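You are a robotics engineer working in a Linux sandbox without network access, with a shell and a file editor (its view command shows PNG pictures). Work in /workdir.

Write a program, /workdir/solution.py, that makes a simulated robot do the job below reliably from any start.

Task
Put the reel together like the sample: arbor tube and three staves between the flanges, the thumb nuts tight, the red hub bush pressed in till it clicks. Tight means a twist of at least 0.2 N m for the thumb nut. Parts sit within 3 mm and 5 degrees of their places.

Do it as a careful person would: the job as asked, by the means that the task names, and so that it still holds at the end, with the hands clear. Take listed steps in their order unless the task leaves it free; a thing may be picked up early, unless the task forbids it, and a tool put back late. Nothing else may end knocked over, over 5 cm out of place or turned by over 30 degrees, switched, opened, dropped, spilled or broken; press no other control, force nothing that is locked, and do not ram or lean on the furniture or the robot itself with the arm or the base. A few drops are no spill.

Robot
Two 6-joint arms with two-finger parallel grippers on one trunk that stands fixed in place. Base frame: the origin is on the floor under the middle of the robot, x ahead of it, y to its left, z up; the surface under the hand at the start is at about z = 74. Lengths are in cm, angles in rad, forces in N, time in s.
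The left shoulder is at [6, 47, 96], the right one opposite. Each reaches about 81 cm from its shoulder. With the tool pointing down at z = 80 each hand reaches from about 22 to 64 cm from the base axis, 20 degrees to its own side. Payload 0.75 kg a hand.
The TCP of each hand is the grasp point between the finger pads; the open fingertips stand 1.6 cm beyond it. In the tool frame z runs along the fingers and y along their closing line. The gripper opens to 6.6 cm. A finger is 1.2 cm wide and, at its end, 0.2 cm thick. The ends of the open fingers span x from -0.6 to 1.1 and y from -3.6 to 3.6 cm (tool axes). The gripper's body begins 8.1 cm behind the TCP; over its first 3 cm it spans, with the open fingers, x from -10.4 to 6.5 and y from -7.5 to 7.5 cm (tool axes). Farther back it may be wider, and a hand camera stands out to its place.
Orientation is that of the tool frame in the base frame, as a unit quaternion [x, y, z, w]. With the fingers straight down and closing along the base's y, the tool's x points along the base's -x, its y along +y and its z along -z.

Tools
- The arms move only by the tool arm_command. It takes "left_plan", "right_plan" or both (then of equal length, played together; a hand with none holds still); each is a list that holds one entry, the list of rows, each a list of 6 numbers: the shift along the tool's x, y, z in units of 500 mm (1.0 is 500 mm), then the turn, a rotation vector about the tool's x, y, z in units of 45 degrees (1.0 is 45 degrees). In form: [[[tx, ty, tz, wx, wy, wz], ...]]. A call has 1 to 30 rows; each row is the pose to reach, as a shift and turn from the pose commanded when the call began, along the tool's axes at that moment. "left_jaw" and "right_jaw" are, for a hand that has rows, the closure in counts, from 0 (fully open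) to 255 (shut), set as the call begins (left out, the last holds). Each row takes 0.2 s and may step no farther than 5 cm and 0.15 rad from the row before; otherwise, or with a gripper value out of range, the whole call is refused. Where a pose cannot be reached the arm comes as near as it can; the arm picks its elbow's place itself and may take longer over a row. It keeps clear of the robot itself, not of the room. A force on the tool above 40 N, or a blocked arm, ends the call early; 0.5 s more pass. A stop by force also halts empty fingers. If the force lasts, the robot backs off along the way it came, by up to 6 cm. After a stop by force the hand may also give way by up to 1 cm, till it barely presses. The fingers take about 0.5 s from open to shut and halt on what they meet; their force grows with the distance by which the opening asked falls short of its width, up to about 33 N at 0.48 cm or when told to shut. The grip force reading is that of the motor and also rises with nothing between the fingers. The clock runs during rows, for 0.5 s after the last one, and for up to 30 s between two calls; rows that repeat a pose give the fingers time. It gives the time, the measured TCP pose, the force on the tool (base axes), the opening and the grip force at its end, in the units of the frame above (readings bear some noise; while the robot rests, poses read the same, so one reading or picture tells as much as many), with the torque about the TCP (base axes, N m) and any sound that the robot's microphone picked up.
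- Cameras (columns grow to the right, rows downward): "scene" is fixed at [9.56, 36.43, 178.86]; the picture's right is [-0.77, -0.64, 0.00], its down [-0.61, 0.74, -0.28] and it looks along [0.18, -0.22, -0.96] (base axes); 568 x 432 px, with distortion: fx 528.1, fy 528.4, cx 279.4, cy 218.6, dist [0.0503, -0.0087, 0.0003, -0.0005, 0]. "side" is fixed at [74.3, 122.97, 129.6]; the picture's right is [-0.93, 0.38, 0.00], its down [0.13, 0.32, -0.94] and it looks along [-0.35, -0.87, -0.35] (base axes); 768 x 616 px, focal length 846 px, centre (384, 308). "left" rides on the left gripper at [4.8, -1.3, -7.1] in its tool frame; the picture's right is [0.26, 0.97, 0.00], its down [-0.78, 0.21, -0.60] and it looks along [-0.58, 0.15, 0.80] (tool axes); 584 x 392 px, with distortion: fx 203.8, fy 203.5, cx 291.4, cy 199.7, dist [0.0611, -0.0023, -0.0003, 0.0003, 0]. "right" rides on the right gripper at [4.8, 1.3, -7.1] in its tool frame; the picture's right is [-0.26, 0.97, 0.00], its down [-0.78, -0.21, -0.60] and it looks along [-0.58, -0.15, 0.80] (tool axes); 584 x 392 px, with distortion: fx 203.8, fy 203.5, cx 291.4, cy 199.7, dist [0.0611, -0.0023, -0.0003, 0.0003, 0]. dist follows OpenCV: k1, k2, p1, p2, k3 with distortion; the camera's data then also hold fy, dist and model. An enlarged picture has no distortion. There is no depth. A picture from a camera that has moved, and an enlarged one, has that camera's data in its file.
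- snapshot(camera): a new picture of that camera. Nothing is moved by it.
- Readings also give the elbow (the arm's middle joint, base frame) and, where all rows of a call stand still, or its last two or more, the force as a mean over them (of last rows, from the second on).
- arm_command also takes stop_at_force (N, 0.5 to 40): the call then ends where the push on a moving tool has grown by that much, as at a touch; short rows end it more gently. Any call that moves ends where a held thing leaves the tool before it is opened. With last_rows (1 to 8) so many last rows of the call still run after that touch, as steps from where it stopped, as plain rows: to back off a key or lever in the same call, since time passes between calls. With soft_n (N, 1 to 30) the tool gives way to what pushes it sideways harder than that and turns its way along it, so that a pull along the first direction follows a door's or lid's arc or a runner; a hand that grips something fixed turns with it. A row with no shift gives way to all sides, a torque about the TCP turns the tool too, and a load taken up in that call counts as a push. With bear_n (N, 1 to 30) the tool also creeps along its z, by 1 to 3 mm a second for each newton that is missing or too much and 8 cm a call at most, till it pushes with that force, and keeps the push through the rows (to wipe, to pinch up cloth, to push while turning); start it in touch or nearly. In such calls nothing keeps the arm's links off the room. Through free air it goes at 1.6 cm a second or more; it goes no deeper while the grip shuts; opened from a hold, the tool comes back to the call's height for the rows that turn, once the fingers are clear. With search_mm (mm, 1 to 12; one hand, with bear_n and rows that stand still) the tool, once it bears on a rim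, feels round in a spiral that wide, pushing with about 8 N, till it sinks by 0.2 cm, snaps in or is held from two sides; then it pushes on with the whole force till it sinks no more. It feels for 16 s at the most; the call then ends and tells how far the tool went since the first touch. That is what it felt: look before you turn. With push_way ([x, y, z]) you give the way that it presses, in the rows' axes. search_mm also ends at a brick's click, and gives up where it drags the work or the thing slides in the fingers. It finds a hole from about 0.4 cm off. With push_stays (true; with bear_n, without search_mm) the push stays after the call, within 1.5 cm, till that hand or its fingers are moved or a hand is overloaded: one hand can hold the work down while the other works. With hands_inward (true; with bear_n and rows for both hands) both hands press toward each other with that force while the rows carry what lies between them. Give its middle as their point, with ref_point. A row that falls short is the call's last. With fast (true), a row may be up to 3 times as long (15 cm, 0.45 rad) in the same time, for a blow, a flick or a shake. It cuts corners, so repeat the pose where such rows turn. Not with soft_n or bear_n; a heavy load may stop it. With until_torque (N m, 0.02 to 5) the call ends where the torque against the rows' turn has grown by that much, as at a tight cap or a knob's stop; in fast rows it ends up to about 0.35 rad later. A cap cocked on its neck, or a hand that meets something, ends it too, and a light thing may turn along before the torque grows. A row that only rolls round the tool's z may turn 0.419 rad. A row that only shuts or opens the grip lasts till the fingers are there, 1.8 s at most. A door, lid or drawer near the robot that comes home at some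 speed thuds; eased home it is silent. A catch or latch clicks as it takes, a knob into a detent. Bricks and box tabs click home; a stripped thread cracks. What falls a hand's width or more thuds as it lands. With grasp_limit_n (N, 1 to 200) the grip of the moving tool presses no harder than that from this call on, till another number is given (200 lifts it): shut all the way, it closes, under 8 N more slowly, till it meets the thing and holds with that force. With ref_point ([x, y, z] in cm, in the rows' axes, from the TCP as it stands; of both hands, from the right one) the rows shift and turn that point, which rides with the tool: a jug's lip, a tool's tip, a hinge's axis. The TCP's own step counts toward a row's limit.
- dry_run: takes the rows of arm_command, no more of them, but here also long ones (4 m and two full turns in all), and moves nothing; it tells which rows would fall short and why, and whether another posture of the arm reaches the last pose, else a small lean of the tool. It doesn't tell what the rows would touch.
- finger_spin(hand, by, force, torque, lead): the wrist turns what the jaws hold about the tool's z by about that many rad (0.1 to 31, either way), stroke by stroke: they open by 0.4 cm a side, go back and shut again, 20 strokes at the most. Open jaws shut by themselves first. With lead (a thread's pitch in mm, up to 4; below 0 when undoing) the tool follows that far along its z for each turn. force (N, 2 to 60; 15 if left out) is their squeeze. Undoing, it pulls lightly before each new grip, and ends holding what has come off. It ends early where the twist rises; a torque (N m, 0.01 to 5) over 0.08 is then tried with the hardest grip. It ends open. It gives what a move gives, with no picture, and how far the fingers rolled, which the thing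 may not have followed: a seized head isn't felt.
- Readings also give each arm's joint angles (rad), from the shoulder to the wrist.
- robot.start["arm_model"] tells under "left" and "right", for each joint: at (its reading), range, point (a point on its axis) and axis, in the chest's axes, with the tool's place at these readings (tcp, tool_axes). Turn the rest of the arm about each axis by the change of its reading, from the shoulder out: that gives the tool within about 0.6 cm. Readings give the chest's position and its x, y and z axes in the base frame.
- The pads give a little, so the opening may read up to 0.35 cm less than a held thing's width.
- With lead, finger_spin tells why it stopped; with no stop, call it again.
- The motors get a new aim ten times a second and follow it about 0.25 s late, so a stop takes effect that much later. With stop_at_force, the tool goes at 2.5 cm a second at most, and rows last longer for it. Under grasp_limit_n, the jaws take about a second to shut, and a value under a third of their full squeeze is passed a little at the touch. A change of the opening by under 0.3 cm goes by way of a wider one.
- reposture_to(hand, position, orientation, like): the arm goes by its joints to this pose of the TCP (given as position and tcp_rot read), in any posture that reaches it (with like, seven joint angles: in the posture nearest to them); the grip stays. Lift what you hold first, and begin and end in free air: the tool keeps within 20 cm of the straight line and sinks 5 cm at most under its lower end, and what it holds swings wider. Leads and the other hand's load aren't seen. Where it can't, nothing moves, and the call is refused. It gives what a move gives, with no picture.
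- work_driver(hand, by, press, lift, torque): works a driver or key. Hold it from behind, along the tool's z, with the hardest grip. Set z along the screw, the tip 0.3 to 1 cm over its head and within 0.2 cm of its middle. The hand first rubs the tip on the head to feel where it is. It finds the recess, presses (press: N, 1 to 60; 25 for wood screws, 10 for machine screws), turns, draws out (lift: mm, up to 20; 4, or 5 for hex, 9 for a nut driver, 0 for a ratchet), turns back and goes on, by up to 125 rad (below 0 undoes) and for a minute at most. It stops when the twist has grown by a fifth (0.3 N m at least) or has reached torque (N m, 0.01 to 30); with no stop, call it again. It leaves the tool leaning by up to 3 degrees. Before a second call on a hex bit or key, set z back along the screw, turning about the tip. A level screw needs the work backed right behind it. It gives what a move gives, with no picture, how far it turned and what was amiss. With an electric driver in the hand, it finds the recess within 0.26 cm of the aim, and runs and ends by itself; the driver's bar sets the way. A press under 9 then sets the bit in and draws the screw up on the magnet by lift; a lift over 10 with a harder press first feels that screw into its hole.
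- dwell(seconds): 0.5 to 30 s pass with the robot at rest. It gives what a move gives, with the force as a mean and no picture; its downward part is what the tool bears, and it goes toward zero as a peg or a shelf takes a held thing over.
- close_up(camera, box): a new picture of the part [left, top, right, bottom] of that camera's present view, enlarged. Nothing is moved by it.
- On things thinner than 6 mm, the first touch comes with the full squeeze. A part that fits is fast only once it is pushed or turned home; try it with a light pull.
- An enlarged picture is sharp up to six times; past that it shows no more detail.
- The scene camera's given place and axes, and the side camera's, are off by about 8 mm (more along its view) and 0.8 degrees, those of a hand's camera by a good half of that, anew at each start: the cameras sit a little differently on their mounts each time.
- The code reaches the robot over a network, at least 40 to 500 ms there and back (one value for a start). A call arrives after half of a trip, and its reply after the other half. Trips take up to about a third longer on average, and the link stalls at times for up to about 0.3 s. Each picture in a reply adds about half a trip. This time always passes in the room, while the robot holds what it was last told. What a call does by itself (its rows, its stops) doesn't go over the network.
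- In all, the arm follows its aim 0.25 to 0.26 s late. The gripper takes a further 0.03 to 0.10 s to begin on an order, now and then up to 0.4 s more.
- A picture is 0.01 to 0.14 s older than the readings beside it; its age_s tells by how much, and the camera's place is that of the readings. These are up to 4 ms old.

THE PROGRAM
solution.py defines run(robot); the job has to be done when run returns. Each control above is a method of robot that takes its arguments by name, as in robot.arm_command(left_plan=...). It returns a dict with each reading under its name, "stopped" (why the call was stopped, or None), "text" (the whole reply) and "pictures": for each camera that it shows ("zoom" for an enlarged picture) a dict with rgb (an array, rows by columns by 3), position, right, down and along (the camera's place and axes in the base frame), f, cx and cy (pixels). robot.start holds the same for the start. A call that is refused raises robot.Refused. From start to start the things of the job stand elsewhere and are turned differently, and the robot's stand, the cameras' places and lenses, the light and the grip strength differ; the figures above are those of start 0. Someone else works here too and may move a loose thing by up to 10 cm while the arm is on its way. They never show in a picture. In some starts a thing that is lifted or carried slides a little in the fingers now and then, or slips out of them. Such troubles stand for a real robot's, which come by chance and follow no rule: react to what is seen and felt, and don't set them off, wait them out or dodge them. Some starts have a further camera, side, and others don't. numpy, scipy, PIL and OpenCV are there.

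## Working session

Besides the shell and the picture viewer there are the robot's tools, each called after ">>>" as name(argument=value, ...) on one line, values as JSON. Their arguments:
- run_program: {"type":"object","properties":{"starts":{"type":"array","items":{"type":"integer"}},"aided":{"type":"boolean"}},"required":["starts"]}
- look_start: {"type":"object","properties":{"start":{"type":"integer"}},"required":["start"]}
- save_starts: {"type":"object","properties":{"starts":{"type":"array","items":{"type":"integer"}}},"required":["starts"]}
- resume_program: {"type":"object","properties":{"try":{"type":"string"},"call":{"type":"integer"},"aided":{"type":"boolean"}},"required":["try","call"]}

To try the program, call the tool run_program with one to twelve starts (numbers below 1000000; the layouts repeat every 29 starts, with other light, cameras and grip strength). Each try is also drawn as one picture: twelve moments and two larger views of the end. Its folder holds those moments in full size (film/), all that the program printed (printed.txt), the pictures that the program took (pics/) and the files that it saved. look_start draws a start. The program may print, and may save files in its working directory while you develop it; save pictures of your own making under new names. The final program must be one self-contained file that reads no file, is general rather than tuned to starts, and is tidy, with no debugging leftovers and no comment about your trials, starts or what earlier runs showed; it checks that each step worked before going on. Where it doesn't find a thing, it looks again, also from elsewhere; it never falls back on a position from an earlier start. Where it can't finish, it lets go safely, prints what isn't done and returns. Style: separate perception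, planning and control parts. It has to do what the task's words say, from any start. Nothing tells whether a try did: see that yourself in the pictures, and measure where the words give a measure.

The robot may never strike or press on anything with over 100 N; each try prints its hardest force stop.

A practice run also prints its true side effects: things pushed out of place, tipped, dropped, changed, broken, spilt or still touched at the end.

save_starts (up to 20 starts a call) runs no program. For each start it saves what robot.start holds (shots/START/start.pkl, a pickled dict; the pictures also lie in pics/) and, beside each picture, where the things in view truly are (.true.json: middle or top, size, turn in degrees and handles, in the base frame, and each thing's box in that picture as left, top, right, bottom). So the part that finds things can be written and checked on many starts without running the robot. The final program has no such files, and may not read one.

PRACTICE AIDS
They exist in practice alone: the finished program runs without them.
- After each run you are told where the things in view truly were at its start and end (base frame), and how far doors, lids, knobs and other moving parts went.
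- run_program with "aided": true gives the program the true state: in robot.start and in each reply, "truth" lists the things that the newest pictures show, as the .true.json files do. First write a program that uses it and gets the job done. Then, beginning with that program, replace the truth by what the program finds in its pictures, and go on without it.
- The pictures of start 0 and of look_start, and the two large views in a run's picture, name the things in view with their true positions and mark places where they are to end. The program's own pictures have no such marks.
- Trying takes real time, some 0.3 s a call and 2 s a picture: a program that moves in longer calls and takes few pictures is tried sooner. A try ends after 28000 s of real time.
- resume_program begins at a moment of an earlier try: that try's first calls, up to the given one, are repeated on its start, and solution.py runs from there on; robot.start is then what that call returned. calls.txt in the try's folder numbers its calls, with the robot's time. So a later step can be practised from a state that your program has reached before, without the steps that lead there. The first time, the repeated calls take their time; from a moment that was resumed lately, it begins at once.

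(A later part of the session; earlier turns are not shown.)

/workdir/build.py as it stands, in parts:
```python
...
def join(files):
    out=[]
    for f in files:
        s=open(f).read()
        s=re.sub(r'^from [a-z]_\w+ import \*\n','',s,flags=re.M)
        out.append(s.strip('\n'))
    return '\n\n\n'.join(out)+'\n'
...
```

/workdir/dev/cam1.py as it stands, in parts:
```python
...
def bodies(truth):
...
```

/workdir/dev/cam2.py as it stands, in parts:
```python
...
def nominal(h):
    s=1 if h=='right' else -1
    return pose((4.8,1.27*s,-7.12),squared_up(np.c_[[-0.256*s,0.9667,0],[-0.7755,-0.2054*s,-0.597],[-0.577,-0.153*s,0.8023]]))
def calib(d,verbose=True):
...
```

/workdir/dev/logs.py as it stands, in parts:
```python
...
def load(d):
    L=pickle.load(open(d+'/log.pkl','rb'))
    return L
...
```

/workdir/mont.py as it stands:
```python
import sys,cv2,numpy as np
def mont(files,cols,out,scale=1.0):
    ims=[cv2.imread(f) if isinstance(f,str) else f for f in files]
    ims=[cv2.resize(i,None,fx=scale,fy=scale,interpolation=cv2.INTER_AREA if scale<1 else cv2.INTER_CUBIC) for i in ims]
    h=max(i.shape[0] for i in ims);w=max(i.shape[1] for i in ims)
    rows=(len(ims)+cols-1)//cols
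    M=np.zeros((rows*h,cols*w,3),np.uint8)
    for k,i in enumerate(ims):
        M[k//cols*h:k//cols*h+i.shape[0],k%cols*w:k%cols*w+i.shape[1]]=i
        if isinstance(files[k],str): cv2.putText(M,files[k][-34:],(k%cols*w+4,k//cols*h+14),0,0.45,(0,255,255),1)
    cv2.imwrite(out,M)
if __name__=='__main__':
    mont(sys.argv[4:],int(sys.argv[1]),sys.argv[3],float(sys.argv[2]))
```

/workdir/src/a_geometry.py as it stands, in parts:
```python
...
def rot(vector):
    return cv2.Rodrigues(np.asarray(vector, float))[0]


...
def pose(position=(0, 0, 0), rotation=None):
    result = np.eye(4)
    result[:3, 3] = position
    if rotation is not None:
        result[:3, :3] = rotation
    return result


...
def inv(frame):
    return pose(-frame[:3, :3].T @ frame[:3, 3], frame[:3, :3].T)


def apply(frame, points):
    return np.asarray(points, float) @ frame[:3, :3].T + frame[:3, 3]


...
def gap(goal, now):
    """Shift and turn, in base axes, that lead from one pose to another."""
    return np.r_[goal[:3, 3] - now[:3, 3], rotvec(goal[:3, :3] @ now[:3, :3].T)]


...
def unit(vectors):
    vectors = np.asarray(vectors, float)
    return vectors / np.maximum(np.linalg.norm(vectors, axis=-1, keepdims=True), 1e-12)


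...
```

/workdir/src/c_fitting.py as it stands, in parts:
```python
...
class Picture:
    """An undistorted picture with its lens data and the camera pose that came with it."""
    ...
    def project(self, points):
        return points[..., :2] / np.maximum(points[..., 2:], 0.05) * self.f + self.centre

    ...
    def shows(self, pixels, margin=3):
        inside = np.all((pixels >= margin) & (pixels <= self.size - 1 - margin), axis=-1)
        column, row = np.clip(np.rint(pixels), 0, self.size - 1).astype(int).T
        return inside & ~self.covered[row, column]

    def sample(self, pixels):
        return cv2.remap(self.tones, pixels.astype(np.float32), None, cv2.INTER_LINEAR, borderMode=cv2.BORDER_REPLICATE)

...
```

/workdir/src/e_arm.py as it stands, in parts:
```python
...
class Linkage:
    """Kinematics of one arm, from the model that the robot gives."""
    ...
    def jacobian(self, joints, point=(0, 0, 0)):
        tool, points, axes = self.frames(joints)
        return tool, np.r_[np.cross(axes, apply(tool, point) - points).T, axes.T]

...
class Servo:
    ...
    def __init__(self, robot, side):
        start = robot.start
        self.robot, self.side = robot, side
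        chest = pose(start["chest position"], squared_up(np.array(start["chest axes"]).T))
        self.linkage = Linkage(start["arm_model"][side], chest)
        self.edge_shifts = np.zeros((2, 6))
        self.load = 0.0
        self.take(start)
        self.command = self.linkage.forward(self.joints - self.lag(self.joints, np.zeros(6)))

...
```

View /workdir/view/a.png

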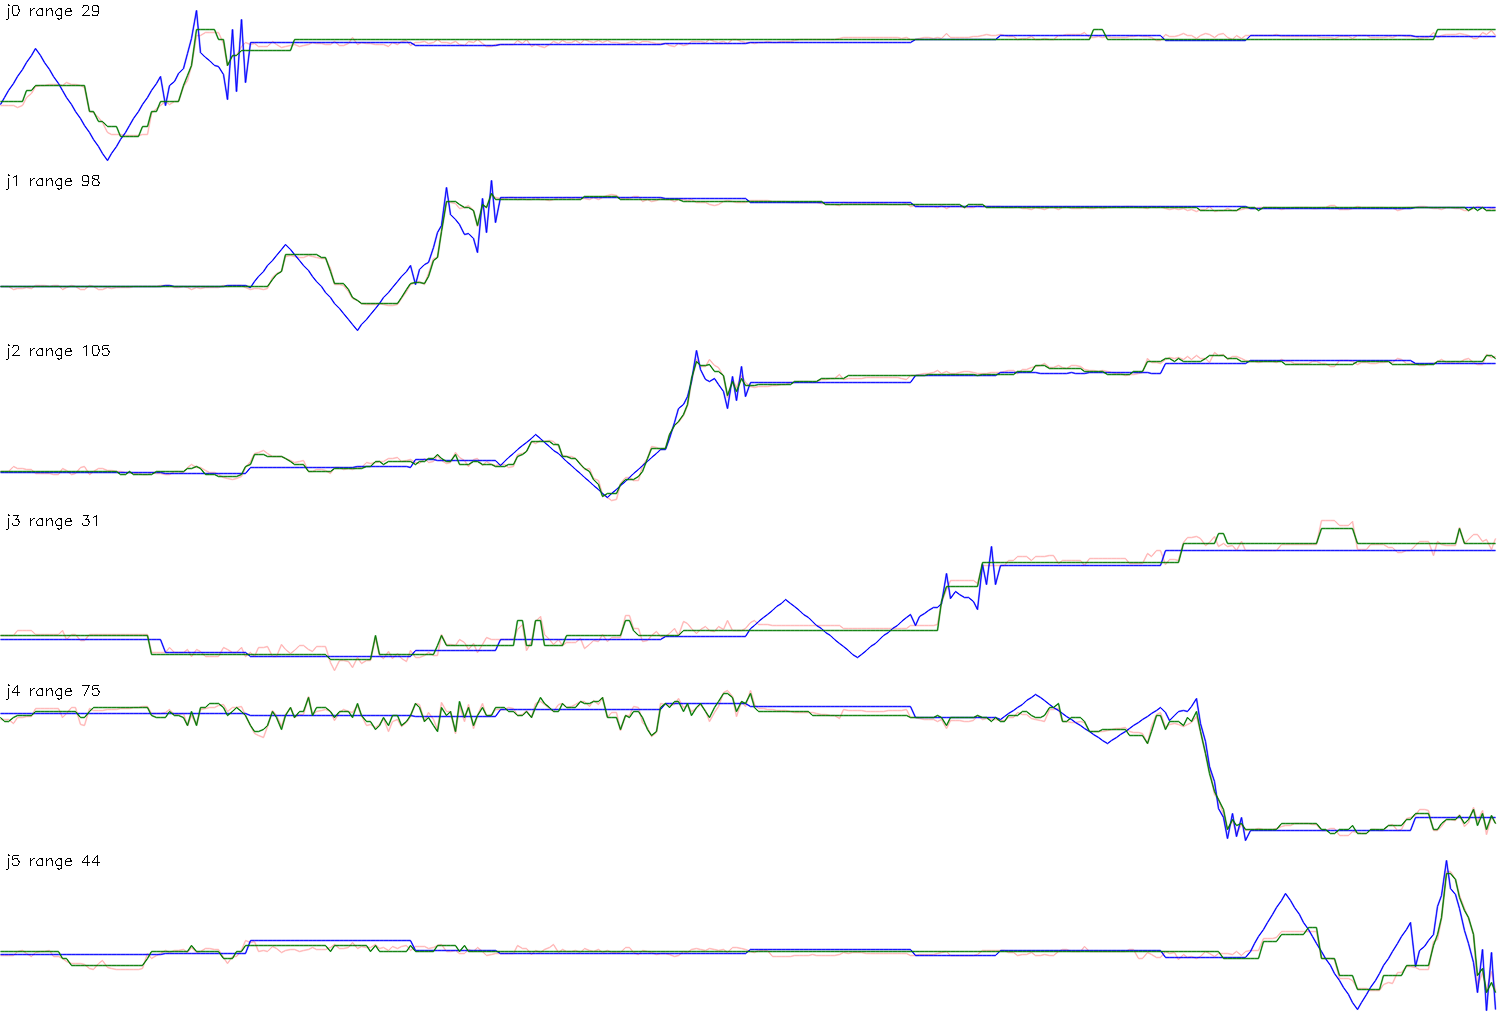

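```bash
cd /workdir && cat > dev/an6.py <<'EOF'
import pickle,numpy as np,sys
np.set_printoptions(precision=1,suppress=True,linewidth=250)
L=pickle.load(open(sys.argv[1]+'/L.pkl','rb'))
J=[0,1,3,4,5,6]
for j in (0,1,4,5):
    S=[l for l in L if l['tag'][:2]==('stair',j)]
    R=np.array([np.array(l['raw'])[J] for l in S])*1000; R=(R-R[0]).round().astype(int)
    C=np.array([l['cs'][0][j] for l in S])*1000
    f=lambda v:' '.join('%3d'%round(x) for x in v)
    print('cmd',j,f(C-C[0]))
    for k in range(6):
        if np.ptp(R[:,k])>1: print('  q',k,f(R[:,k]))
    M=np.array([l['M'] for l in S])*100; F=np.array([l['F'] for l in S])*10
    a=0.864; r=np.array([np.cos(a),np.sin(a),0]); t=np.array([-r[1],r[0],0])
    print('  Fr ',f(F@r));print('  Ft ',f(F@t));print('  Mt ',f(M@t));print('  Mr ',f(M@r)); print('  Mz ',f(M[:,2]))
    print('  dt ',f(np.diff([l['t'] for l in S],prepend=S[0]['t'])*10))
EOF
python dev/an6.py runs/009_start9
```

```text
cmd 0   0   1   3   4   5   7   8  10  11  10   8   7   5   4   3   1   0  -1  -3  -4  -6  -7  -8 -10 -11 -10  -8  -7  -6  -4  -3  -1   0   1   3   4   5
  q 0   0   0   0   0   0   0   2   2   3   3   3   3   3   3   3   3   3   3   3   3  -2  -2  -4  -4  -5  -5  -5  -7  -7  -7  -7  -7  -5  -5  -2  -2   0
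  q 2   0   0   0   0   0   0   0   0   0   0   0   0   0   0   0   0   0   0   0   0   0   0   0   0   0   0   0  -2  -2   0  -2  -2  -2  -2  -2   0   0
  q 3   0   0   0   0   0   0   0   0   0   0   0   0   0   0   0   0   0   0   0   0   0   0   0   0   0   0   0   0   0   0   0   0   0   0  -4  -4  -4
  q 4   0  -2  -2   0   1   1   1   1   3   3   3   3   3   3   3   3   3   3   0   0   3   5   5   5   5   5   5   5   5   5   5   5   5   5   1   0   0
  q 5   0   0   0   0   0   0   0   0   0   0   0   0   0   0  -2  -2  -4  -4  -4  -4  -4  -4  -4  -4  -4  -4  -4  -4  -4  -4  -4  -4  -4  -2   0   0   0
  Fr   22  37  34   5  -7  -3   8  -4 -27  13   0  22 -26  12 -31   3 -33   2  25  30 -32 -26  -3   4   5   6  13 -21 -17  12 -19 -26 -10 -21  28  41  43
  Ft   -9  -5  -8  -1  -6  13  -1  -7  -1   0   3   5  -1  10   2   7   2  -1  -1   9   2   9  -4  14   0   8   8   9   6  -5  -1  -9   5   7   1  -8 -10
  Mt    7   3   4   1   0  -6  -2  -1  -3   7   5   6  -6   6  -7   0  -6   6   2   4  -5   2   7   8   5   6   5  -1  -2   4  -1   2   0   1   2   4   3
  Mr    3   3   7  -2  -5  -2  -5  -3  -2  -2  -5  -1   2   2   2   4  -1   0  -2  -1  -3  -1  -3   0   0   0  -4   1   2  -2  -1  -3  -4  -3   1   2   2
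  Mz    0   1   7  -5  -2  -2  -4  -1  -1  -1   1  -5   2  -3  -5  -4  -6   4   2   1   0   2   0  -4  -4  -6  -4   1  -1  -2   2   6   5   9  -4   1   3
  dt    0   7   8   8   7   8   8   8   7   8   8   7   8   8   8   7   8   9   8   7   9   8   7   8   8   8   7   8   8   7   8   8   8   7   8   8   7
cmd 1   0   4   7  10  14  18  21  24  28  24  21  18  14  10   7   4   0  -3  -7 -10 -14 -17 -21 -24 -28 -24 -21 -17 -14 -10  -7  -3   0   4   7  10  14
  q 0   0   0   0   0   0   0   0   0   0   0   2   2   2   2   2   2   2   2   2   2   2   2   2   2   2   2   2   2   2   2   2   2   2   2   2   2   2
  q 1   0   0   0   0   0   5   8  10  21  21  21  21  21  21  21  21  19  19  10   2   2   2  -2  -7  -9 -11 -11 -11 -11 -11 -11 -11 -11 -11  -7  -2   2
  q 2   0   7   7   7   6   6   6   6   4   2   0   0   0  -5  -5  -5  -5  -5  -5  -3  -3  -3  -3  -3  -3  -3  -1  -1   2   2   0   2   2   2   2   2   2
  q 3   0   0   0   0   0   0   0   0   0   0   0   0   0   0   0   0   0   0  -1  -1  -1  -1  -1  -1  -1  -1  -1  -1   4   0   0   0   0   0   0   0   0
  q 4   0  -3  -3  -2   0   7   4  -2   5   9   4   7   7  14   5   9   9   9   7   4   7   7   7   4  11   5   2   2  -2   0   4   0   5   5   0   2   5
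  q 5   0   0   0   0   0   0   0   0   0   0   0   0   0   0   0   0   0   0  -2   0   0   0   0   0   0   0   0  -2   0  -2  -2  -2  -2  -2  -2  -2   0
  Fr   55  18   2 -24 -26 -62 -41 -21 -70 -69  15 -38   4 -30  34  14  32  19  61  75  20  39  39  56  11  48  73  54  23  14 -36  10 -34 -22   5 -15 -48
  Ft    1  -1   2  -2  -1   2   5  -1  -2  -2  -2  -1   0   2   0  -6  -3   3   5   4  -4  -3  -9   3  -4   0   6   7  10   0  -4   4   3 -11   5   2  -3
  Mt    1   0  -1  -5   7  -4   3   5  -4  -5   9  -3   4  -3  -2  -1   6   0   8   4  -6   5  -2   5  -5   2   5   8  -2   7  -3   3  -4   5   5   7  -2
  Mr   -3   1   0   0  -2   0   4  -5   1   0  -2  -2   3  -2  -7  -4  -2  -6   3  -5  -2   0   1  -5  -5  -4  -2  -2  -4   2  -1  -1   0   0   3  -2   3
  Mz    4   2   3   2   0   2  -1  -5  -1   3   1   4   2   1  -2  -1   2   0   0   2   0   3   1   0   1   3   2   1  -2   4   2  -3   3   0   1   0   0
  dt    0   8   8   7   8   8   7   8   8   8   7   8   8   8   7   8   8   7   8   8   7   8   8   8   7   9   8   7   8   8   8   7   8   8   8   7   8
cmd 4   0   2   3   4   6   8   9  10  12  10   9   8   6   4   3   2   0  -2  -3  -4  -6  -8  -9 -10 -12 -10  -9  -8  -6  -4  -3  -2   0   2   3   4   6
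  q 0   0   0   0   0   0   0   0   0   0   0   0   0   0   0   0   0   0   0   0   0   0   2   2   2   0   0   0   0   0   0   0   0   0   0   0   0   0
  q 2   0   0   0   0   2   2   2   2   6   6   6   4   4   4   4   4   4   4   4   2   2   2   2   2   0   0   0   0   0   0   2   2   2   9   9   9   9
  q 4   0   0   3   3   3   5   5   3   2   2   3   7   7   9   0   0   2   2   2   0  -5  -5  -5  -4  -4  -4  -4  -4  -4  -7  -7  -7  -7 -11  -5   3   3
  Fr   45  45   6  12  12  10  13  32  55  37  -8 -10 -15 -37  27   5 -11   2 -37 -19  11 -10  -9 -36 -51 -25 -37 -30 -13  43  36  37  29  23   9 -32 -33
  Ft    1  -1 -16   1   8  -3  -1   2  -2  -6   3  10   3   2  -4  -5  -3 -12  -6  -1   6  -3   4  -9   5   2   5  -3  -7   2  -5   6  -6  -7   0  -7  -9
  Mt    8   7  -1  -7  -1  -5  -3   2   3   1  -6  -4  -6  -5   3  -4  -2  -1  -3   5   3  -6  -2   0  -1  -4  -6  -5  -1   3   3   6   4  -5  -8  -2  -1
  Mr   -3  -4   2  -1   2   2  -2   2   1   2   0   2   2   3  -1   2   2  -1   1  -3  -3  -2  -2  -4  -3   5  -3   0   1   1  -1   0  -2   0   2  -4  -2
  Mz   -3  -4  -2  -1   1  -2  -3   3   3   4   0  -1  -2  -1   0  -1   1   2  -1   0  -2  -1   1  -2  -3  -3  -5  -1  -2  -5  -3  -1  -4  -2   1  -1  -1
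  dt    0   7   8   8   7   8   8   8   7   8   8   8   8   7   8   8   7   8   8   8   7   8   8   7   8   8   8   7   8   8   8   7   8   8   7   8   8
cmd 5   0   2   4   6   8  11  13  15  17  15  13  11   8   6   4   2   0  -2  -4  -6  -8 -11 -13 -15 -17 -15 -13 -11  -8  -6  -4  -2   0   2   4   6   8
  q 1   0   0  -2   0   0   0   0   0   0   0   0   0   0   0   0   0   0   0   0   0   0   0   0   0   0   0   0   0   0   0   0   0   0   0   0   0   0
  q 2   0   0   0   0   0   0   0   0  -2  -2  -2  -2  -2  -2  -2  -2  -2  -2  -2  -2  -2  -2  -2  -2   0   0   0   0   0   0   0   0  -2  -2  -2  -2  -2
  q 3   0   0   0   0   0   0   0   0   0   0   0   0   0   0   0   0   3   3   3   3   3   3   3   3   0   0   0   0   0   0   0   0   0   0   0   0   0
  q 4   0   0   0   0   0   0   0   3   3   3   3   3   3   3   3   3   0   0  -2  -2   0   0   0   2  -2  -2  -2   0   0   0   0   2   2   2   2   5   5
  q 5   0   0   0   5   5   5   5   7   7   7   7   7   7   9   9   9   0   0   0   0  -5  -5  -5  -5  -9  -9  -9  -9  -9  -9  -5  -5  -5  -5  -5  -2  -2
  Fr  -16 -24  25 -16  -7 -10  -7 -49 -34 -39 -12 -23 -16   9 -13 -10   9  19  38  32 -11 -13   2  -2   9  16  14   3   8  -1 -10 -31 -37 -28 -27 -31 -13
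  Ft   -3   3  -5   2   1  -1   1 -12  -4   3  -1   0  -2  -1   7  -3   1  -4   0  10  -9   3   4   7   8   6   3   4  -1   0 -19 -11   3   4  -4   2   2
  Mt   -3   1   5  -5  -6  -4  -6  -6  -4  -3   1  -4  -2   1  -2  -4   4   7   2   3  -6   0  -2  -3   0  -5  -4  -6  -5  -2  -1  -4  -7  -4  -3  -7   0
  Mr   -2   2   3   0  -4   0  -2   1  -2   1  -1  -2   1   2   1   0  -2  -6  -3  -6  -1  -4   3  -2  -5  -1   1   1   4   3  -2  -2   3   0   0  -2  -1
  Mz   -1  -5   3   2   4   8   3   5   3   2   5   4   2   8   3   2  -6  -6  -5  -2  -2  -8  -6  -4  -7  -5  -1  -2   1   3   8   3   4   4   1   7   7
  dt    0   7   8   8   7   8   8   8   7   8   8   8   7   8   8   7   8   8   8   7   8   8   8   7   8   8   7   8   8   8   7   8   8   8   7   8   8
```

```bash
cd /workdir && cat > dev/an7.py <<'EOF'
from viz import *; from e_arm import *; import pickle
L=pickle.load(open(sys.argv[1]+'/L.pkl','rb'))
st=pickle.load(open('shots/9/start.pkl','rb'))
K=Linkage(st['arm_model']['right'],pose(st['chest position']))
T=[]
for l in L:
    t,J=K.jacobian(l['q']); T.append(J.T@np.r_[np.array(l['F'])/100,l['M']])
T=np.array(T); D=np.array([l['cs'][-1]+l['lag0']-l['q'] for l in L])*1000
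W=1500;im=np.full((6*170,W,3),255,np.uint8)
for j in range(6):
    for v,col in((-T[:,j],(0,0,255)),(D[:,j],(255,0,0))):
        m=abs(v).max()
        P=np.c_[np.arange(len(v))*W/len(v),j*170+85-v/m*75].astype(np.int32); cv2.polylines(im,[P],False,col,1,cv2.LINE_AA)
    cv2.putText(im,'j%d T %.2f D %.0f'%(j,abs(T[:,j]).max(),abs(D[:,j]).max()),(5,j*170+15),0,.5,(0,0,0))
cv2.imwrite('view/a.png',im)
EOF
PYTHONPATH=dev python dev/an7.py runs/009_start9
```

```text
Traceback (most recent call last):
  File "/workdir/dev/an7.py", line 1, in <module>
    from viz import *; from e_arm import *; import pickle
    ^^^^^^^^^^^^^^^^^
  File "/workdir/dev/viz.py", line 2, in <module>
    import cv2,numpy as np
ModuleNotFoundError: No module named 'cv2'
```

View /workdir/view/a.png

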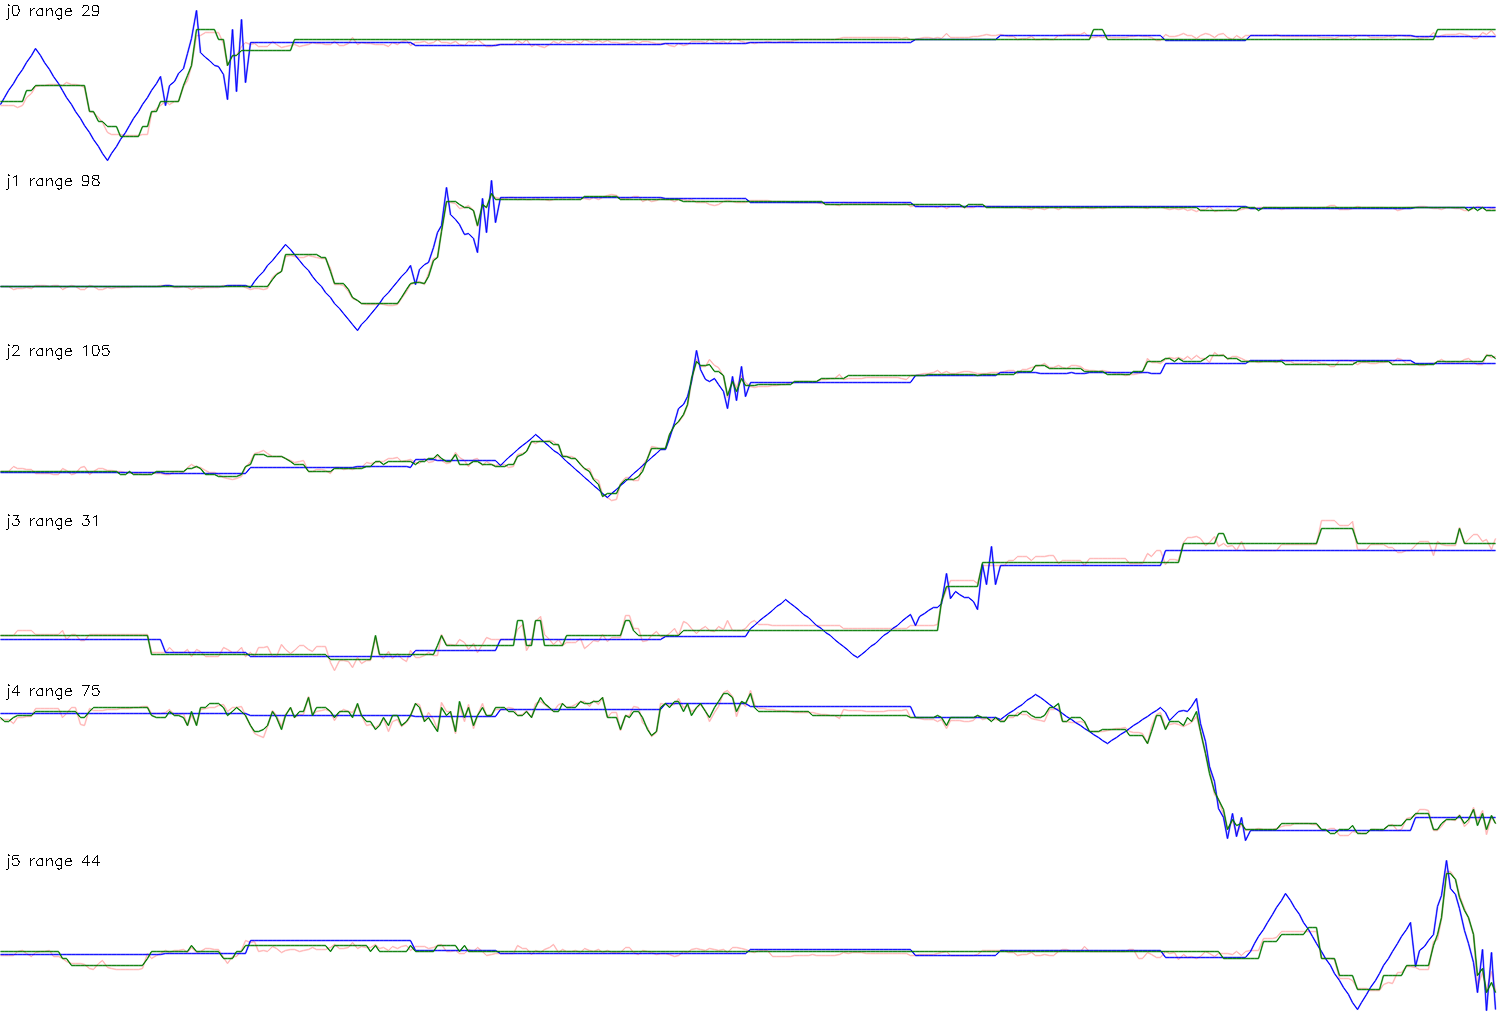

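```bash
cd /workdir && python dev/an7.py runs/009_start9
```

```text
(no output)
```

View /workdir/view/a.png

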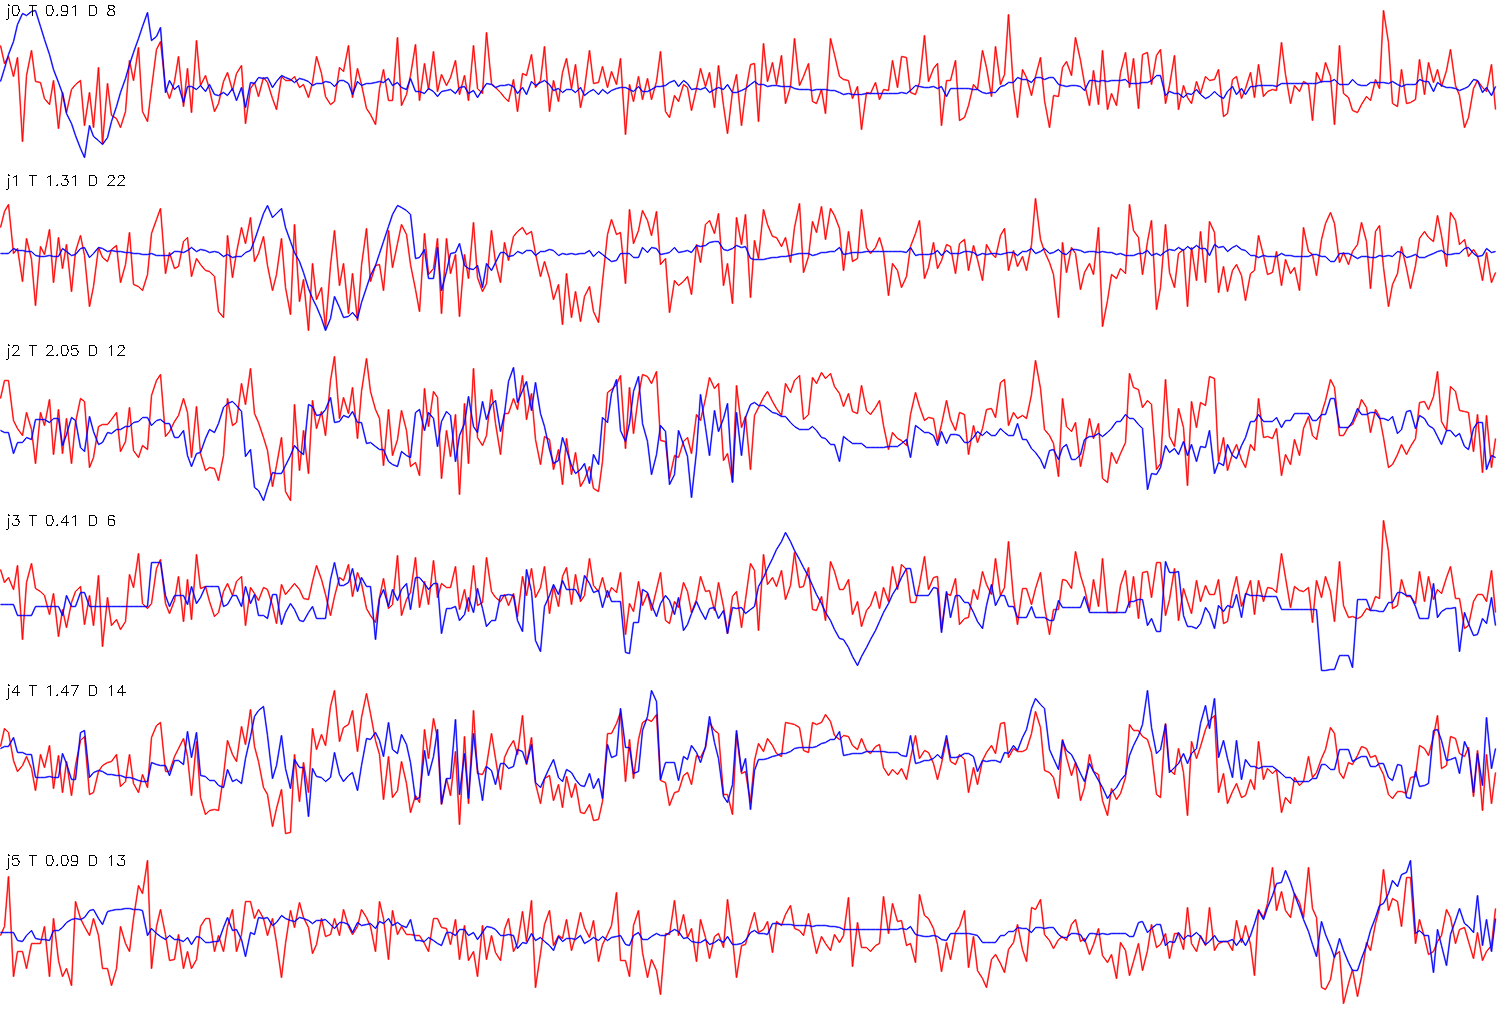

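```bash
cd /workdir && cat > dev/fin0.py <<'EOF'
from viz import *; from c_fitting import *; from logs import *
L=load('runs/007_start17'); ims=[]
for e in L:
    if e['kind']=='pic' and e['tag'] in('jaw','jawzoom') :
        p=pic(e); print(e['cam'],e['tag'],e['read'][e['cam']+'_grip_width'],p['rgb'].shape,round(p['f']),round(p['cx']),round(p['cy']))
        if e['cam']=='right': ims.append((255*(p['rgb'][...,::-1]/255.)**0.6).astype(np.uint8))
mont([ims[i] for i in (0,1,4,5,6,7)],2,'view/a.png')
EOF
python dev/fin0.py | head -8; cat mont.py
```

```text
right jaw 6.61 (391, 584, 3) 213 292 199
right jawzoom 6.61 (391, 584, 3) 574 282 250
right jaw 5.01 (391, 584, 3) 213 292 199
right jawzoom 5.01 (391, 584, 3) 574 282 250
right jaw 3.48 (391, 584, 3) 213 292 199
right jawzoom 3.48 (391, 584, 3) 574 282 250
right jaw 1.89 (391, 584, 3) 213 292 199
right jawzoom 1.89 (391, 584, 3) 574 282 250
import sys,cv2,numpy as np
def mont(files,cols,out,scale=1.0):
    ims=[cv2.imread(f) if isinstance(f,str) else f for f in files]
    ims=[cv2.resize(i,None,fx=scale,fy=scale,interpolation=cv2.INTER_AREA if scale<1 else cv2.INTER_CUBIC) for i in ims]
    h=max(i.shape[0] for i in ims);w=max(i.shape[1] for i in ims)
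    rows=(len(ims)+cols-1)//cols
    M=np.zeros((rows*h,cols*w,3),np.uint8)
    for k,i in enumerate(ims):
        M[k//cols*h:k//cols*h+i.shape[0],k%cols*w:k%cols*w+i.shape[1]]=i
        if isinstance(files[k],str): cv2.putText(M,files[k][-34:],(k%cols*w+4,k//cols*h+14),0,0.45,(0,255,255),1)
    cv2.imwrite(out,M)
if __name__=='__main__':
    mont(sys.argv[4:],int(sys.argv[1]),sys.argv[3],float(sys.argv[2]))
```

View /workdir/view/a.png

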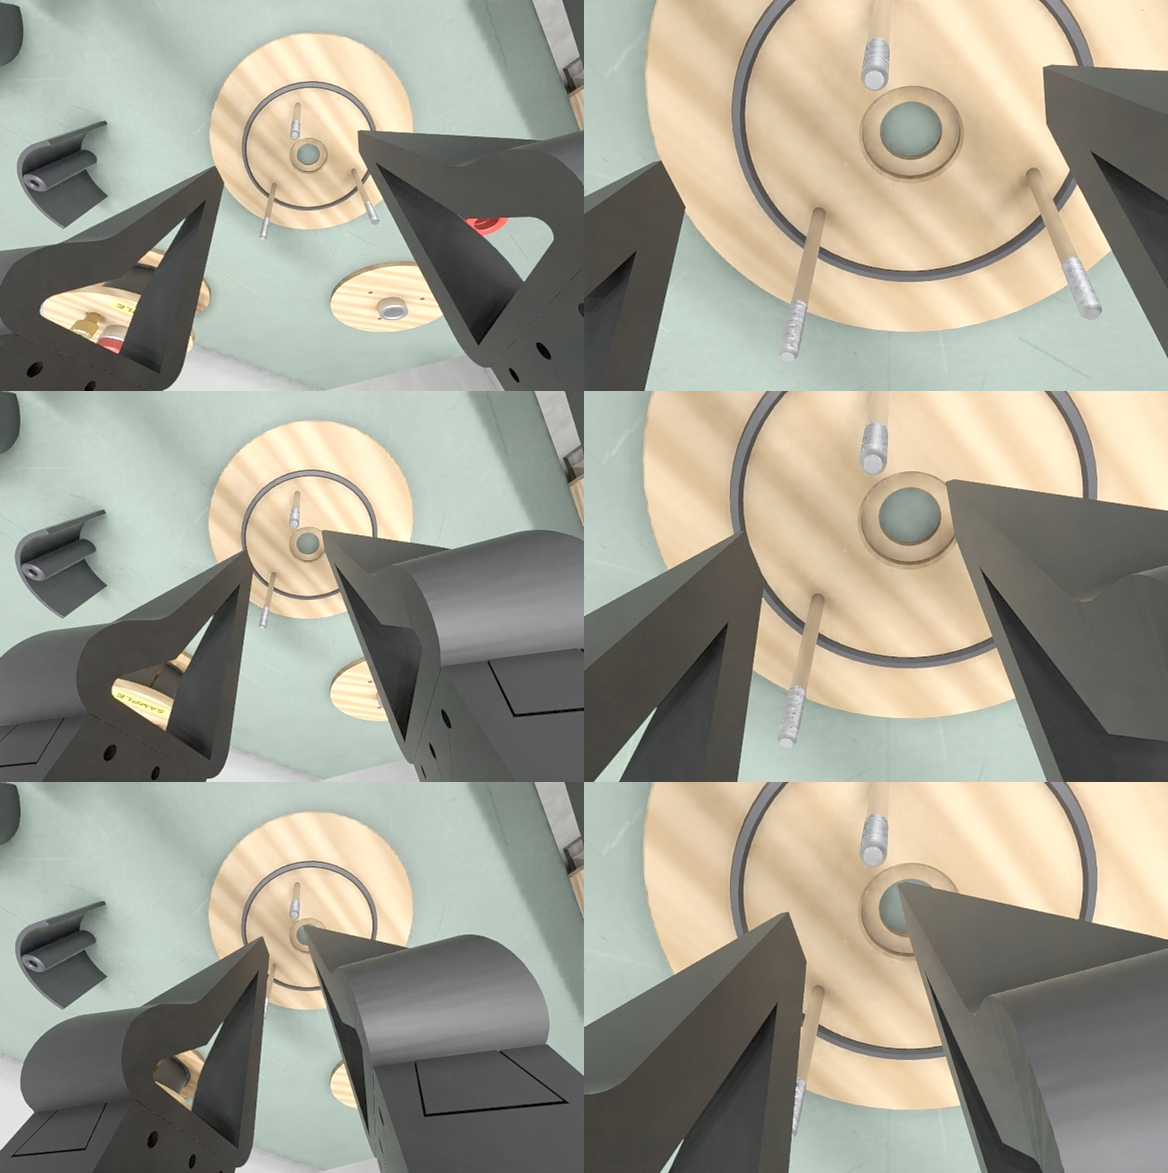

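```bash
cd /workdir && ls runs/006_start18 runs/007_start17 && (test -f runs/006_start18/cams.pkl || python dev/cam1.py runs/006_start18 | head -4); cat > dev/fin1.py <<'EOF'
from viz import *; from c_fitting import *; from logs import *; from cam2 import calib,nominal
from scipy.optimize import least_squares
D=[];M=[]
for d in('runs/007_start17','runs/006_start18'):
    X=calib(d,False); L=load(d)
    for h in('right','left'):
        for e in L:
            if e['kind']=='pic' and e['tag'] in('jaw','jawzoom') and e['cam']==h and e['read'][h+'_grip_width']>1:
                D.append((len(M),Picture(pic(e)),e['read'][h+'_grip_width']))
        M.append(X[h])
P0=np.array([[1.9,1.6,-2],[.55,.2,1.6],[.55,0,1.6],[-.55,0,1.6],[-2.6,.1,-4]])
x=np.r_[P0.ravel(),P0.ravel(),np.zeros(6*len(M))]; x0=x.copy()
def mount(x,m): v=x[30+6*m:36+6*m]; return pose(v[:3])@M[m]@pose((0,0,0),rot(v[3:]))
def proj(x,m,p,w,f):
    P=x[15*f:15*f+15].reshape(5,3).copy(); P[:,1]+=w/2; P[:,1]*=(1,-1)[f]
    return p.project(apply(inv(mount(x,m)),P))
for reach in(14,10,6,4,3,3):
    O=[]
    for m,p,w in D:
        for f in(0,1):
            c=proj(x,m,p,w,f)
            for k,n,a,b in((0,14,.45,.97),(1,2,.3,.7),(2,5,.2,.8),(3,16,.03,.9)):
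                t=np.linspace(a,b,n)[:,None]; q=c[k]+(c[k+1]-c[k])*t; nn=unit(c[k+1]-c[k])[::-1]*[1,-1]
                if nn@(q.mean(0)-(c[0]+c[4]+c[2])/3)<0: nn=-nn
                r=int(reach*p.f/213); off=np.arange(-r,r+1.)
                T=p.sample(q[:,None]+off[:,None]*nn).mean(2); g=T[:,2:]-T[:,:-2]
                for i in range(n):
                    j=g[i].argmax()
                    if 0<j<g.shape[1]-1 and g[i,j]>0.25 and p.shows(q[i:i+1],6)[0]:
                        s=0.5*(g[i,j+1]-g[i,j-1])/(2*g[i,j]-g[i,j-1]-g[i,j+1]); O.append((id(p),f,k,q[i]+nn*(off[j+1]+s)))
    G={}
    for i,f,k,q in O: G.setdefault((i,f,k),[]).append(q)
    def res(x):
        r=[]
        for m,p,w in D:
            for f in(0,1):
                c=proj(x,m,p,w,f)
                for k in range(4):
                    if (id(p),f,k) in G: r.append((np.array(G[id(p),f,k])-c[k])@(unit(c[k+1]-c[k])[::-1]*[1,-1])*(213/p.f)**.5)
        d=x-x0; w=np.r_[np.tile([.3,.3,30]+[.3]*9+[.3,.3,30],2),np.tile([40,40,3,300,300,300],len(M))]
        return np.r_[np.concatenate(r),d*w]
    s=least_squares(res,x,loss='soft_l1',f_scale=.5,max_nfev=15); x=s.x; print(reach,len(O),np.median(abs(s.fun)))
print(x[:30].reshape(10,3)); print(x[30:].reshape(-1,6))
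pickle.dump(([(mount(x,m),pic_,w) for m,pic_,w in D]),open('view/fing.pkl','wb'))
for m in range(4): print(gap(mount(x,m),nominal(('right','left')[m%2])))
EOF
python dev/fin1.py
```

```text
runs/006_start18:
calls.txt
film
film.png
log.pkl
pics
printed.txt
solution.py

runs/007_start17:
calls.txt
cams.pkl
film
film.png
log.pkl
pics
printed.txt
solution.py
right [0.92 0.94 0.95 0.94 0.94 0.94 0.94 0.94 0.94 0.95 0.93 0.94 0.93 0.94 0.94 0.93 0.94 0.93 0.94 0.94 0.93 0.94 0.93 0.94 0.94 0.95 0.93 0.95 0.94 0.95 0.94 0.93 0.94 0.93 0.93 0.93 0.94 0.94 0.93 0.94 0.95 0.94 0.94
 0.93 0.95 0.95 0.93 0.94 0.94 0.95 0.94 0.93 0.94 0.94 0.94 0.93 0.94 0.93 0.93 0.94 0.94 0.93 0.95 0.93 0.94 0.95 0.92 0.94 0.94 0.89 0.92 0.93 0.94 0.93 0.95 0.95 0.96 0.95 0.94 0.93 0.88 0.89 0.92 0.89 0.94 0.95
 0.95 0.94]
left [0.91 0.93 0.9  0.85 0.85 0.83 0.91 0.93 0.9  0.85 0.75 0.84 0.92 0.6  0.85 0.9  0.87 0.86 0.85]
right mount [-0.276  0.147 -0.285 -0.    -0.001 -0.001] off [ 15.  17. -11. -33.  11.   4.] flex [-0.  -0.5  1.3  3.1  1.2 -0. ] base [ 0.294 -0.08   0.491] rms [0.015 0.013 0.017 0.014 0.013 0.017]
left mount [ 0.3    0.392  0.514 -0.006  0.006  0.004] off [ -6.   2. -23.  22.  -5.  48.] flex [-0.  -0.1  4.5  3.4 -2.8 -0. ] base [-0.322 -0.001  0.04 ] rms [0.029 0.026 0.038 0.029 0.023 0.048]
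right mount [ 0.145 -0.067 -0.347  0.001 -0.002 -0.001] off [-8. 33. 40.  6. 34.  9.] flex [ -0.    0.2 -23.8  -2.8   6.4   0. ] base [-0.008 -0.103  0.18 ] rms [0.047 0.06  0.125 0.079 0.074 0.014]
left mount [ 0.172 -0.318  1.446  0.007 -0.003 -0.003] off [   15.   780. -1504.   -78.   136.   -10.] flex [  0.  -82.6 422.7   5.5  23.5   0. ] base [ 0.407 -0.837 -0.598] rms [0.109 0.109 0.352 0.279 0.278 0.059]
14 1961 0.6662183680023845
10 2182 0.27517547477868154
6 2124 0.1670187672522074
4 2022 0.14572096414633348
3 1949 0.1374068089173993
3 1961 0.13763788248326844
[[ 1.515  1.746 -2.   ]
 [ 0.809  0.169  1.551]
 [ 0.81   0.029  1.523]
 [-0.146  0.011  1.474]
 [-2.172  0.58  -4.   ]
 [ 1.506  1.725 -2.   ]
 [ 0.773  0.143  1.612]
 [ 0.796 -0.005  1.53 ]
 [-0.195 -0.017  1.519]
 [-2.189  0.555 -4.   ]]
[[ 0.004 -0.014 -0.116 -0.     0.005 -0.006]
 [-0.011 -0.031 -0.011 -0.001  0.007 -0.004]
 [-0.01   0.011  0.639 -0.001 -0.     0.001]
 [ 0.263  0.35  -0.05   0.03  -0.008  0.025]]
[-0.272  0.134 -0.402  0.001 -0.    -0.008]
[ 0.289  0.362  0.502 -0.012 -0.004 -0.007]
[ 0.135 -0.056  0.292  0.002  0.     0.001]
[0.435 0.032 1.396 0.005 0.037 0.025]
```

```bash
cd /workdir && python - <<'EOF'
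s=open('dev/fin1.py').read()
s=s.replace("        M.append(X[h])","        M.append(X[h] if '007' in d else nominal(h))")
s=s.replace("np.tile([40,40,3,300,300,300],len(M))","np.tile([60,60,3,600,600,600],2),np.tile([1,1,1,100,100,100],2)")
s=s.replace("x[15*f:15*f+15]","x[:15]").replace("P0=np.array([[1.9,1.6,-2],[.55,.2,1.6],[.55,0,1.6],[-.55,0,1.6],[-2.6,.1,-4]])","P0=np.array([[1.5,1.73,-2],[.8,.155,1.57],[.8,0,1.55],[-.17,0,1.5],[-2.18,.57,-4]])").replace("(14,10,6,4,3,3)","(24,14,10,6,4,3,3)")
open('dev/fin1.py','w').write(s)
EOF
python dev/fin1.py | tail -21
cat > dev/fin2.py <<'EOF'
from viz import *; from c_fitting import *; import pickle
D=pickle.load(open('view/fing.pkl','rb')); ims=[]
W=np.array([(0.8,0,1.55),(0.8,.16,1.55),(-.17,0,1.55),(-.17,.16,1.55),(2.0,.6,-4.5),(2.0,2.85,-4.5),(-3.4,.9,-7.3),(-3.4,3,-7.3),(2,.8,-7.3),(2,3,-7.3)])
B=np.array([(x,y,z) for y in(.55,2.95) for x,z in((1.7,-2.9),(2.4,-3.5),(2.95,-4.2),(3.05,-4.9),(2.6,-6),(-3,-7.3),(-3,-9.5))])
for X,p,w in D:
    if p.f>300: continue
    im=(255*(p.rgb[...,::-1]/255.)**0.6).astype(np.uint8).copy()
    for s in(1,-1):
        for H,c in((W,(0,255,0)),(B,(0,0,255))):
            q=p.project(apply(inv(X),(H+[0,w/2,0])*[1,s,1])); cv2.polylines(im,[cv2.convexHull(q.astype(np.int32))],True,c,1)
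    ims.append(im)
mont([ims[i] for i in(0,3,4,6,7,15)],2,'view/a.png')
EOF
python dev/fin2.py
```

```text
4 2437 0.1270697689187655
3 2430 0.12348124659317256
3 2429 0.12268528149708686
[[ 1.529  1.771 -2.   ]
 [ 0.81   0.156  1.628]
 [ 0.826  0.003  1.575]
 [-0.162 -0.006  1.552]
 [-2.187  0.57  -4.   ]
 [ 1.5    1.73  -2.   ]
 [ 0.8    0.155  1.57 ]
 [ 0.8   -0.     1.55 ]
 [-0.17  -0.     1.5  ]
 [-2.18   0.57  -4.   ]]
[[ 0.003 -0.002 -0.049  0.     0.001 -0.005]
 [-0.003 -0.014  0.062 -0.     0.003 -0.003]
 [ 0.134 -0.043  0.36   0.    -0.006  0.   ]
 [ 0.151 -0.315 -0.698  0.004 -0.    -0.002]]
[-0.273  0.145 -0.334  0.003  0.001 -0.005]
[ 0.297  0.378  0.575 -0.01  -0.004 -0.004]
[ 0.134 -0.043  0.36   0.004  0.001  0.004]
[ 0.151 -0.315 -0.698  0.002  0.004 -0.001]
```

View /workdir/view/a.png

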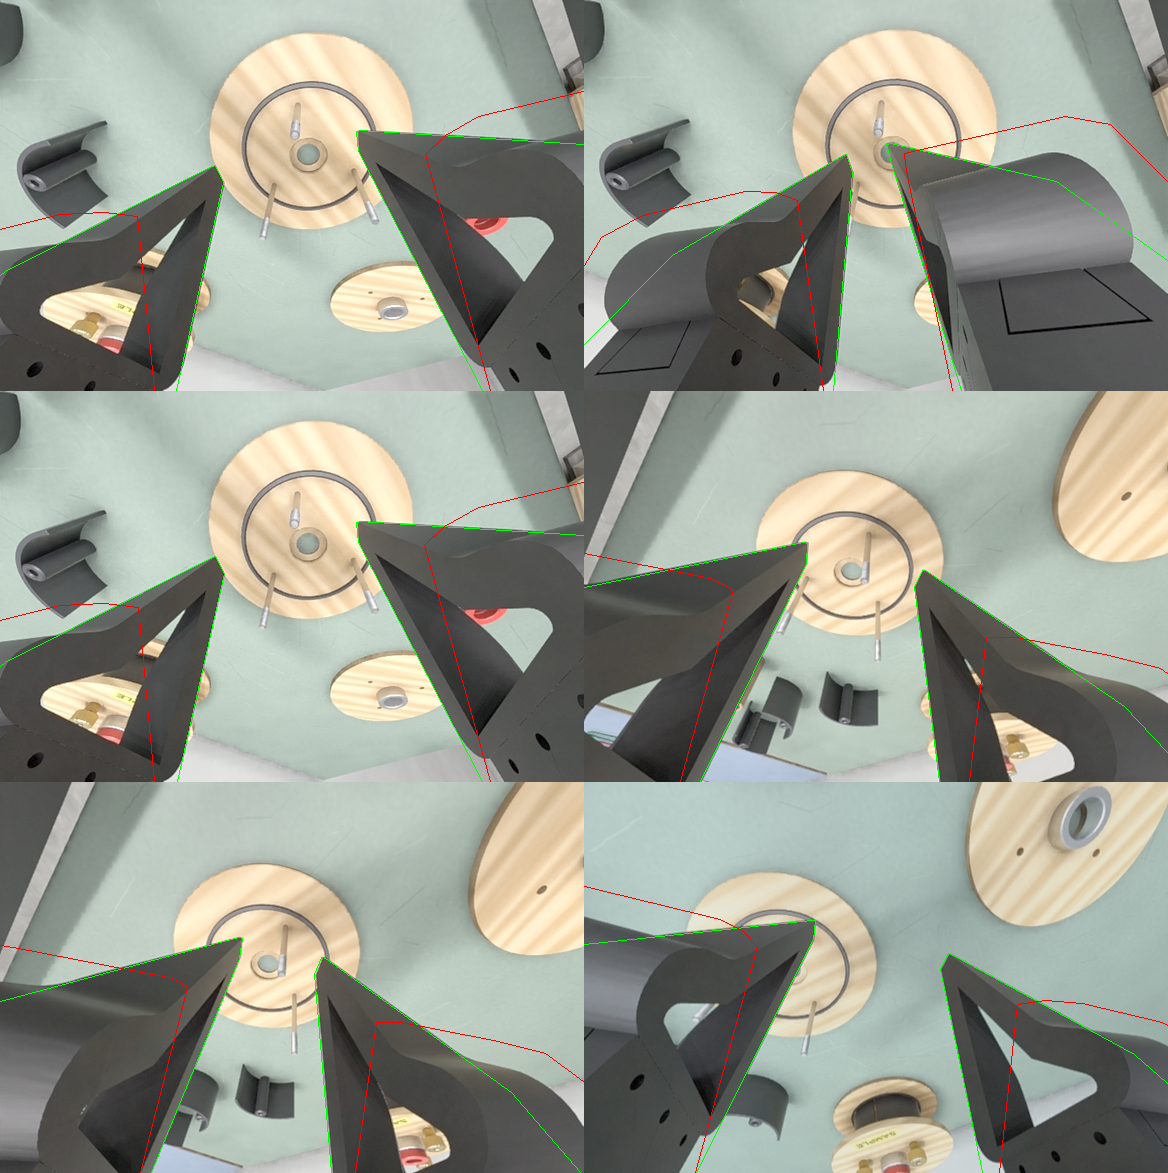

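```bash
cd /workdir && cat > dev/col1.py <<'EOF'
from viz import *; from c_fitting import *; from cam1 import bodies; import pickle,json,glob
def truth_of(n):
    T={}
    for f in glob.glob(f'/workdir/shots/{n}/pics/*.true.json'):
        j=json.load(open(f)); j=j if isinstance(j,list) else j.get('things',j)
        for t in j: T[(t['name'],tuple(t['centre']))]=t
    return list(T.values())
if __name__=='__main__':
  R={}; ims=[]
  for n in range(29):
    st=pickle.load(open(f'shots/{n}/start.pkl','rb')); d=st['pictures']['scene']; p=Picture(d); B=bodies(truth_of(n))
    K=np.array([[d['f'],0,d['cx']-.5],[0,d['fy'],d['cy']-.5],[0,0,1]]); rgb=cv2.undistort(d['rgb'],K,np.array(d['dist']))
    def col(P):
        q=p.project(apply(inv(p.given),P)); q=q[p.shows(q)].round().astype(int); return rgb[q[:,1],q[:,0]].astype(float)
    G=np.array([(x,y,74) for x in range(32,66) for y in range(-30,40)]); c=col(G); c=c[(c[:,1]>c[:,0]*1.05)]; t=np.median(c,0)
    out=[sh.name[:7] for sh,u in B if not p.shows(p.project(apply(inv(p.given),u.value[None,:3,3])),10)[0]]
    print(n,p.given[:3,3].round(),round(p.f),p.size,t,len(B),out)
    if n%3==0: ims.append(rgb[...,::-1])
  mont(ims[1:],3,'view/a.png',0.8)
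EOF
python dev/col1.py
```

```text
0 [ 10.  36. 179.] 528 [568 432] [121. 140. 128.] 10 []
1 [ 56.   4. 188.] 456 [568 432] [123. 139. 133.] 10 []
2 [ 59. -20. 177.] 409 [568 432] [124. 148. 129.] 10 []
3 [ 52. -30. 177.] 398 [568 432] [122. 138. 128.] 10 []
4 [ 61.   1. 195.] 580 [568 432] [145. 162. 151.] 10 []
5 [ 61. -17. 181.] 384 [568 432] [157. 177. 160.] 10 []
6 [ 53.  48. 212.] 580 [568 432] [159. 172. 152.] 10 []
7 [ 60.  -9. 181.] 429 [568 432] [128. 146. 132.] 10 []
8 [ 75.   2. 181.] 531 [568 432] [152. 171. 161.] 10 []
9 [ 70.  -5. 182.] 483 [568 432] [139. 161. 150.] 10 []
10 [ 57. -26. 185.] 366 [568 432] [123. 143. 130.] 10 []
11 [ -1.   1. 180.] 580 [568 432] [130. 146. 135.] 10 []
12 [ 73.  13. 180.] 536 [568 432] [127. 144. 131.] 10 []
13 [ 18. -10. 182.] 540 [568 432] [124. 139. 129.] 10 []
14 [ 55. -30. 194.] 467 [568 432] [142. 166. 154.] 10 []
15 [ 41. -17. 183.] 397 [568 432] [112. 131. 121.] 10 []
16 [ 65. -16. 179.] 410 [568 432] [142. 159. 140.] 10 []
17 [ 42.   9. 187.] 499 [568 432] [149. 165. 150.] 10 []
18 [ 58.   7. 184.] 521 [568 432] [168. 186. 167.] 10 []
19 [ 74.  35. 211.] 580 [568 432] [144. 160. 145.] 10 []
20 [ 64. -14. 213.] 580 [568 432] [161. 183. 164.] 10 []
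21 [ 76. -25. 214.] 580 [568 432] [130. 149. 137.] 10 []
22 [ 29.  11. 183.] 496 [568 432] [107. 121. 110.] 10 []
23 [  1.  -1. 209.] 580 [568 432] [125. 142. 122.] 10 []
24 [ 63. -22. 175.] 403 [568 432] [138. 157. 145.] 10 []
25 [ 58.  17. 181.] 525 [568 432] [143. 160. 140.] 10 []
26 [ 20.  10. 216.] 580 [568 432] [148. 168. 156.] 10 []
27 [ 54. -18. 182.] 388 [568 432] [147. 168. 159.] 10 []
28 [ 76.   4. 210.] 580 [568 432] [144. 157. 139.] 10 []
```

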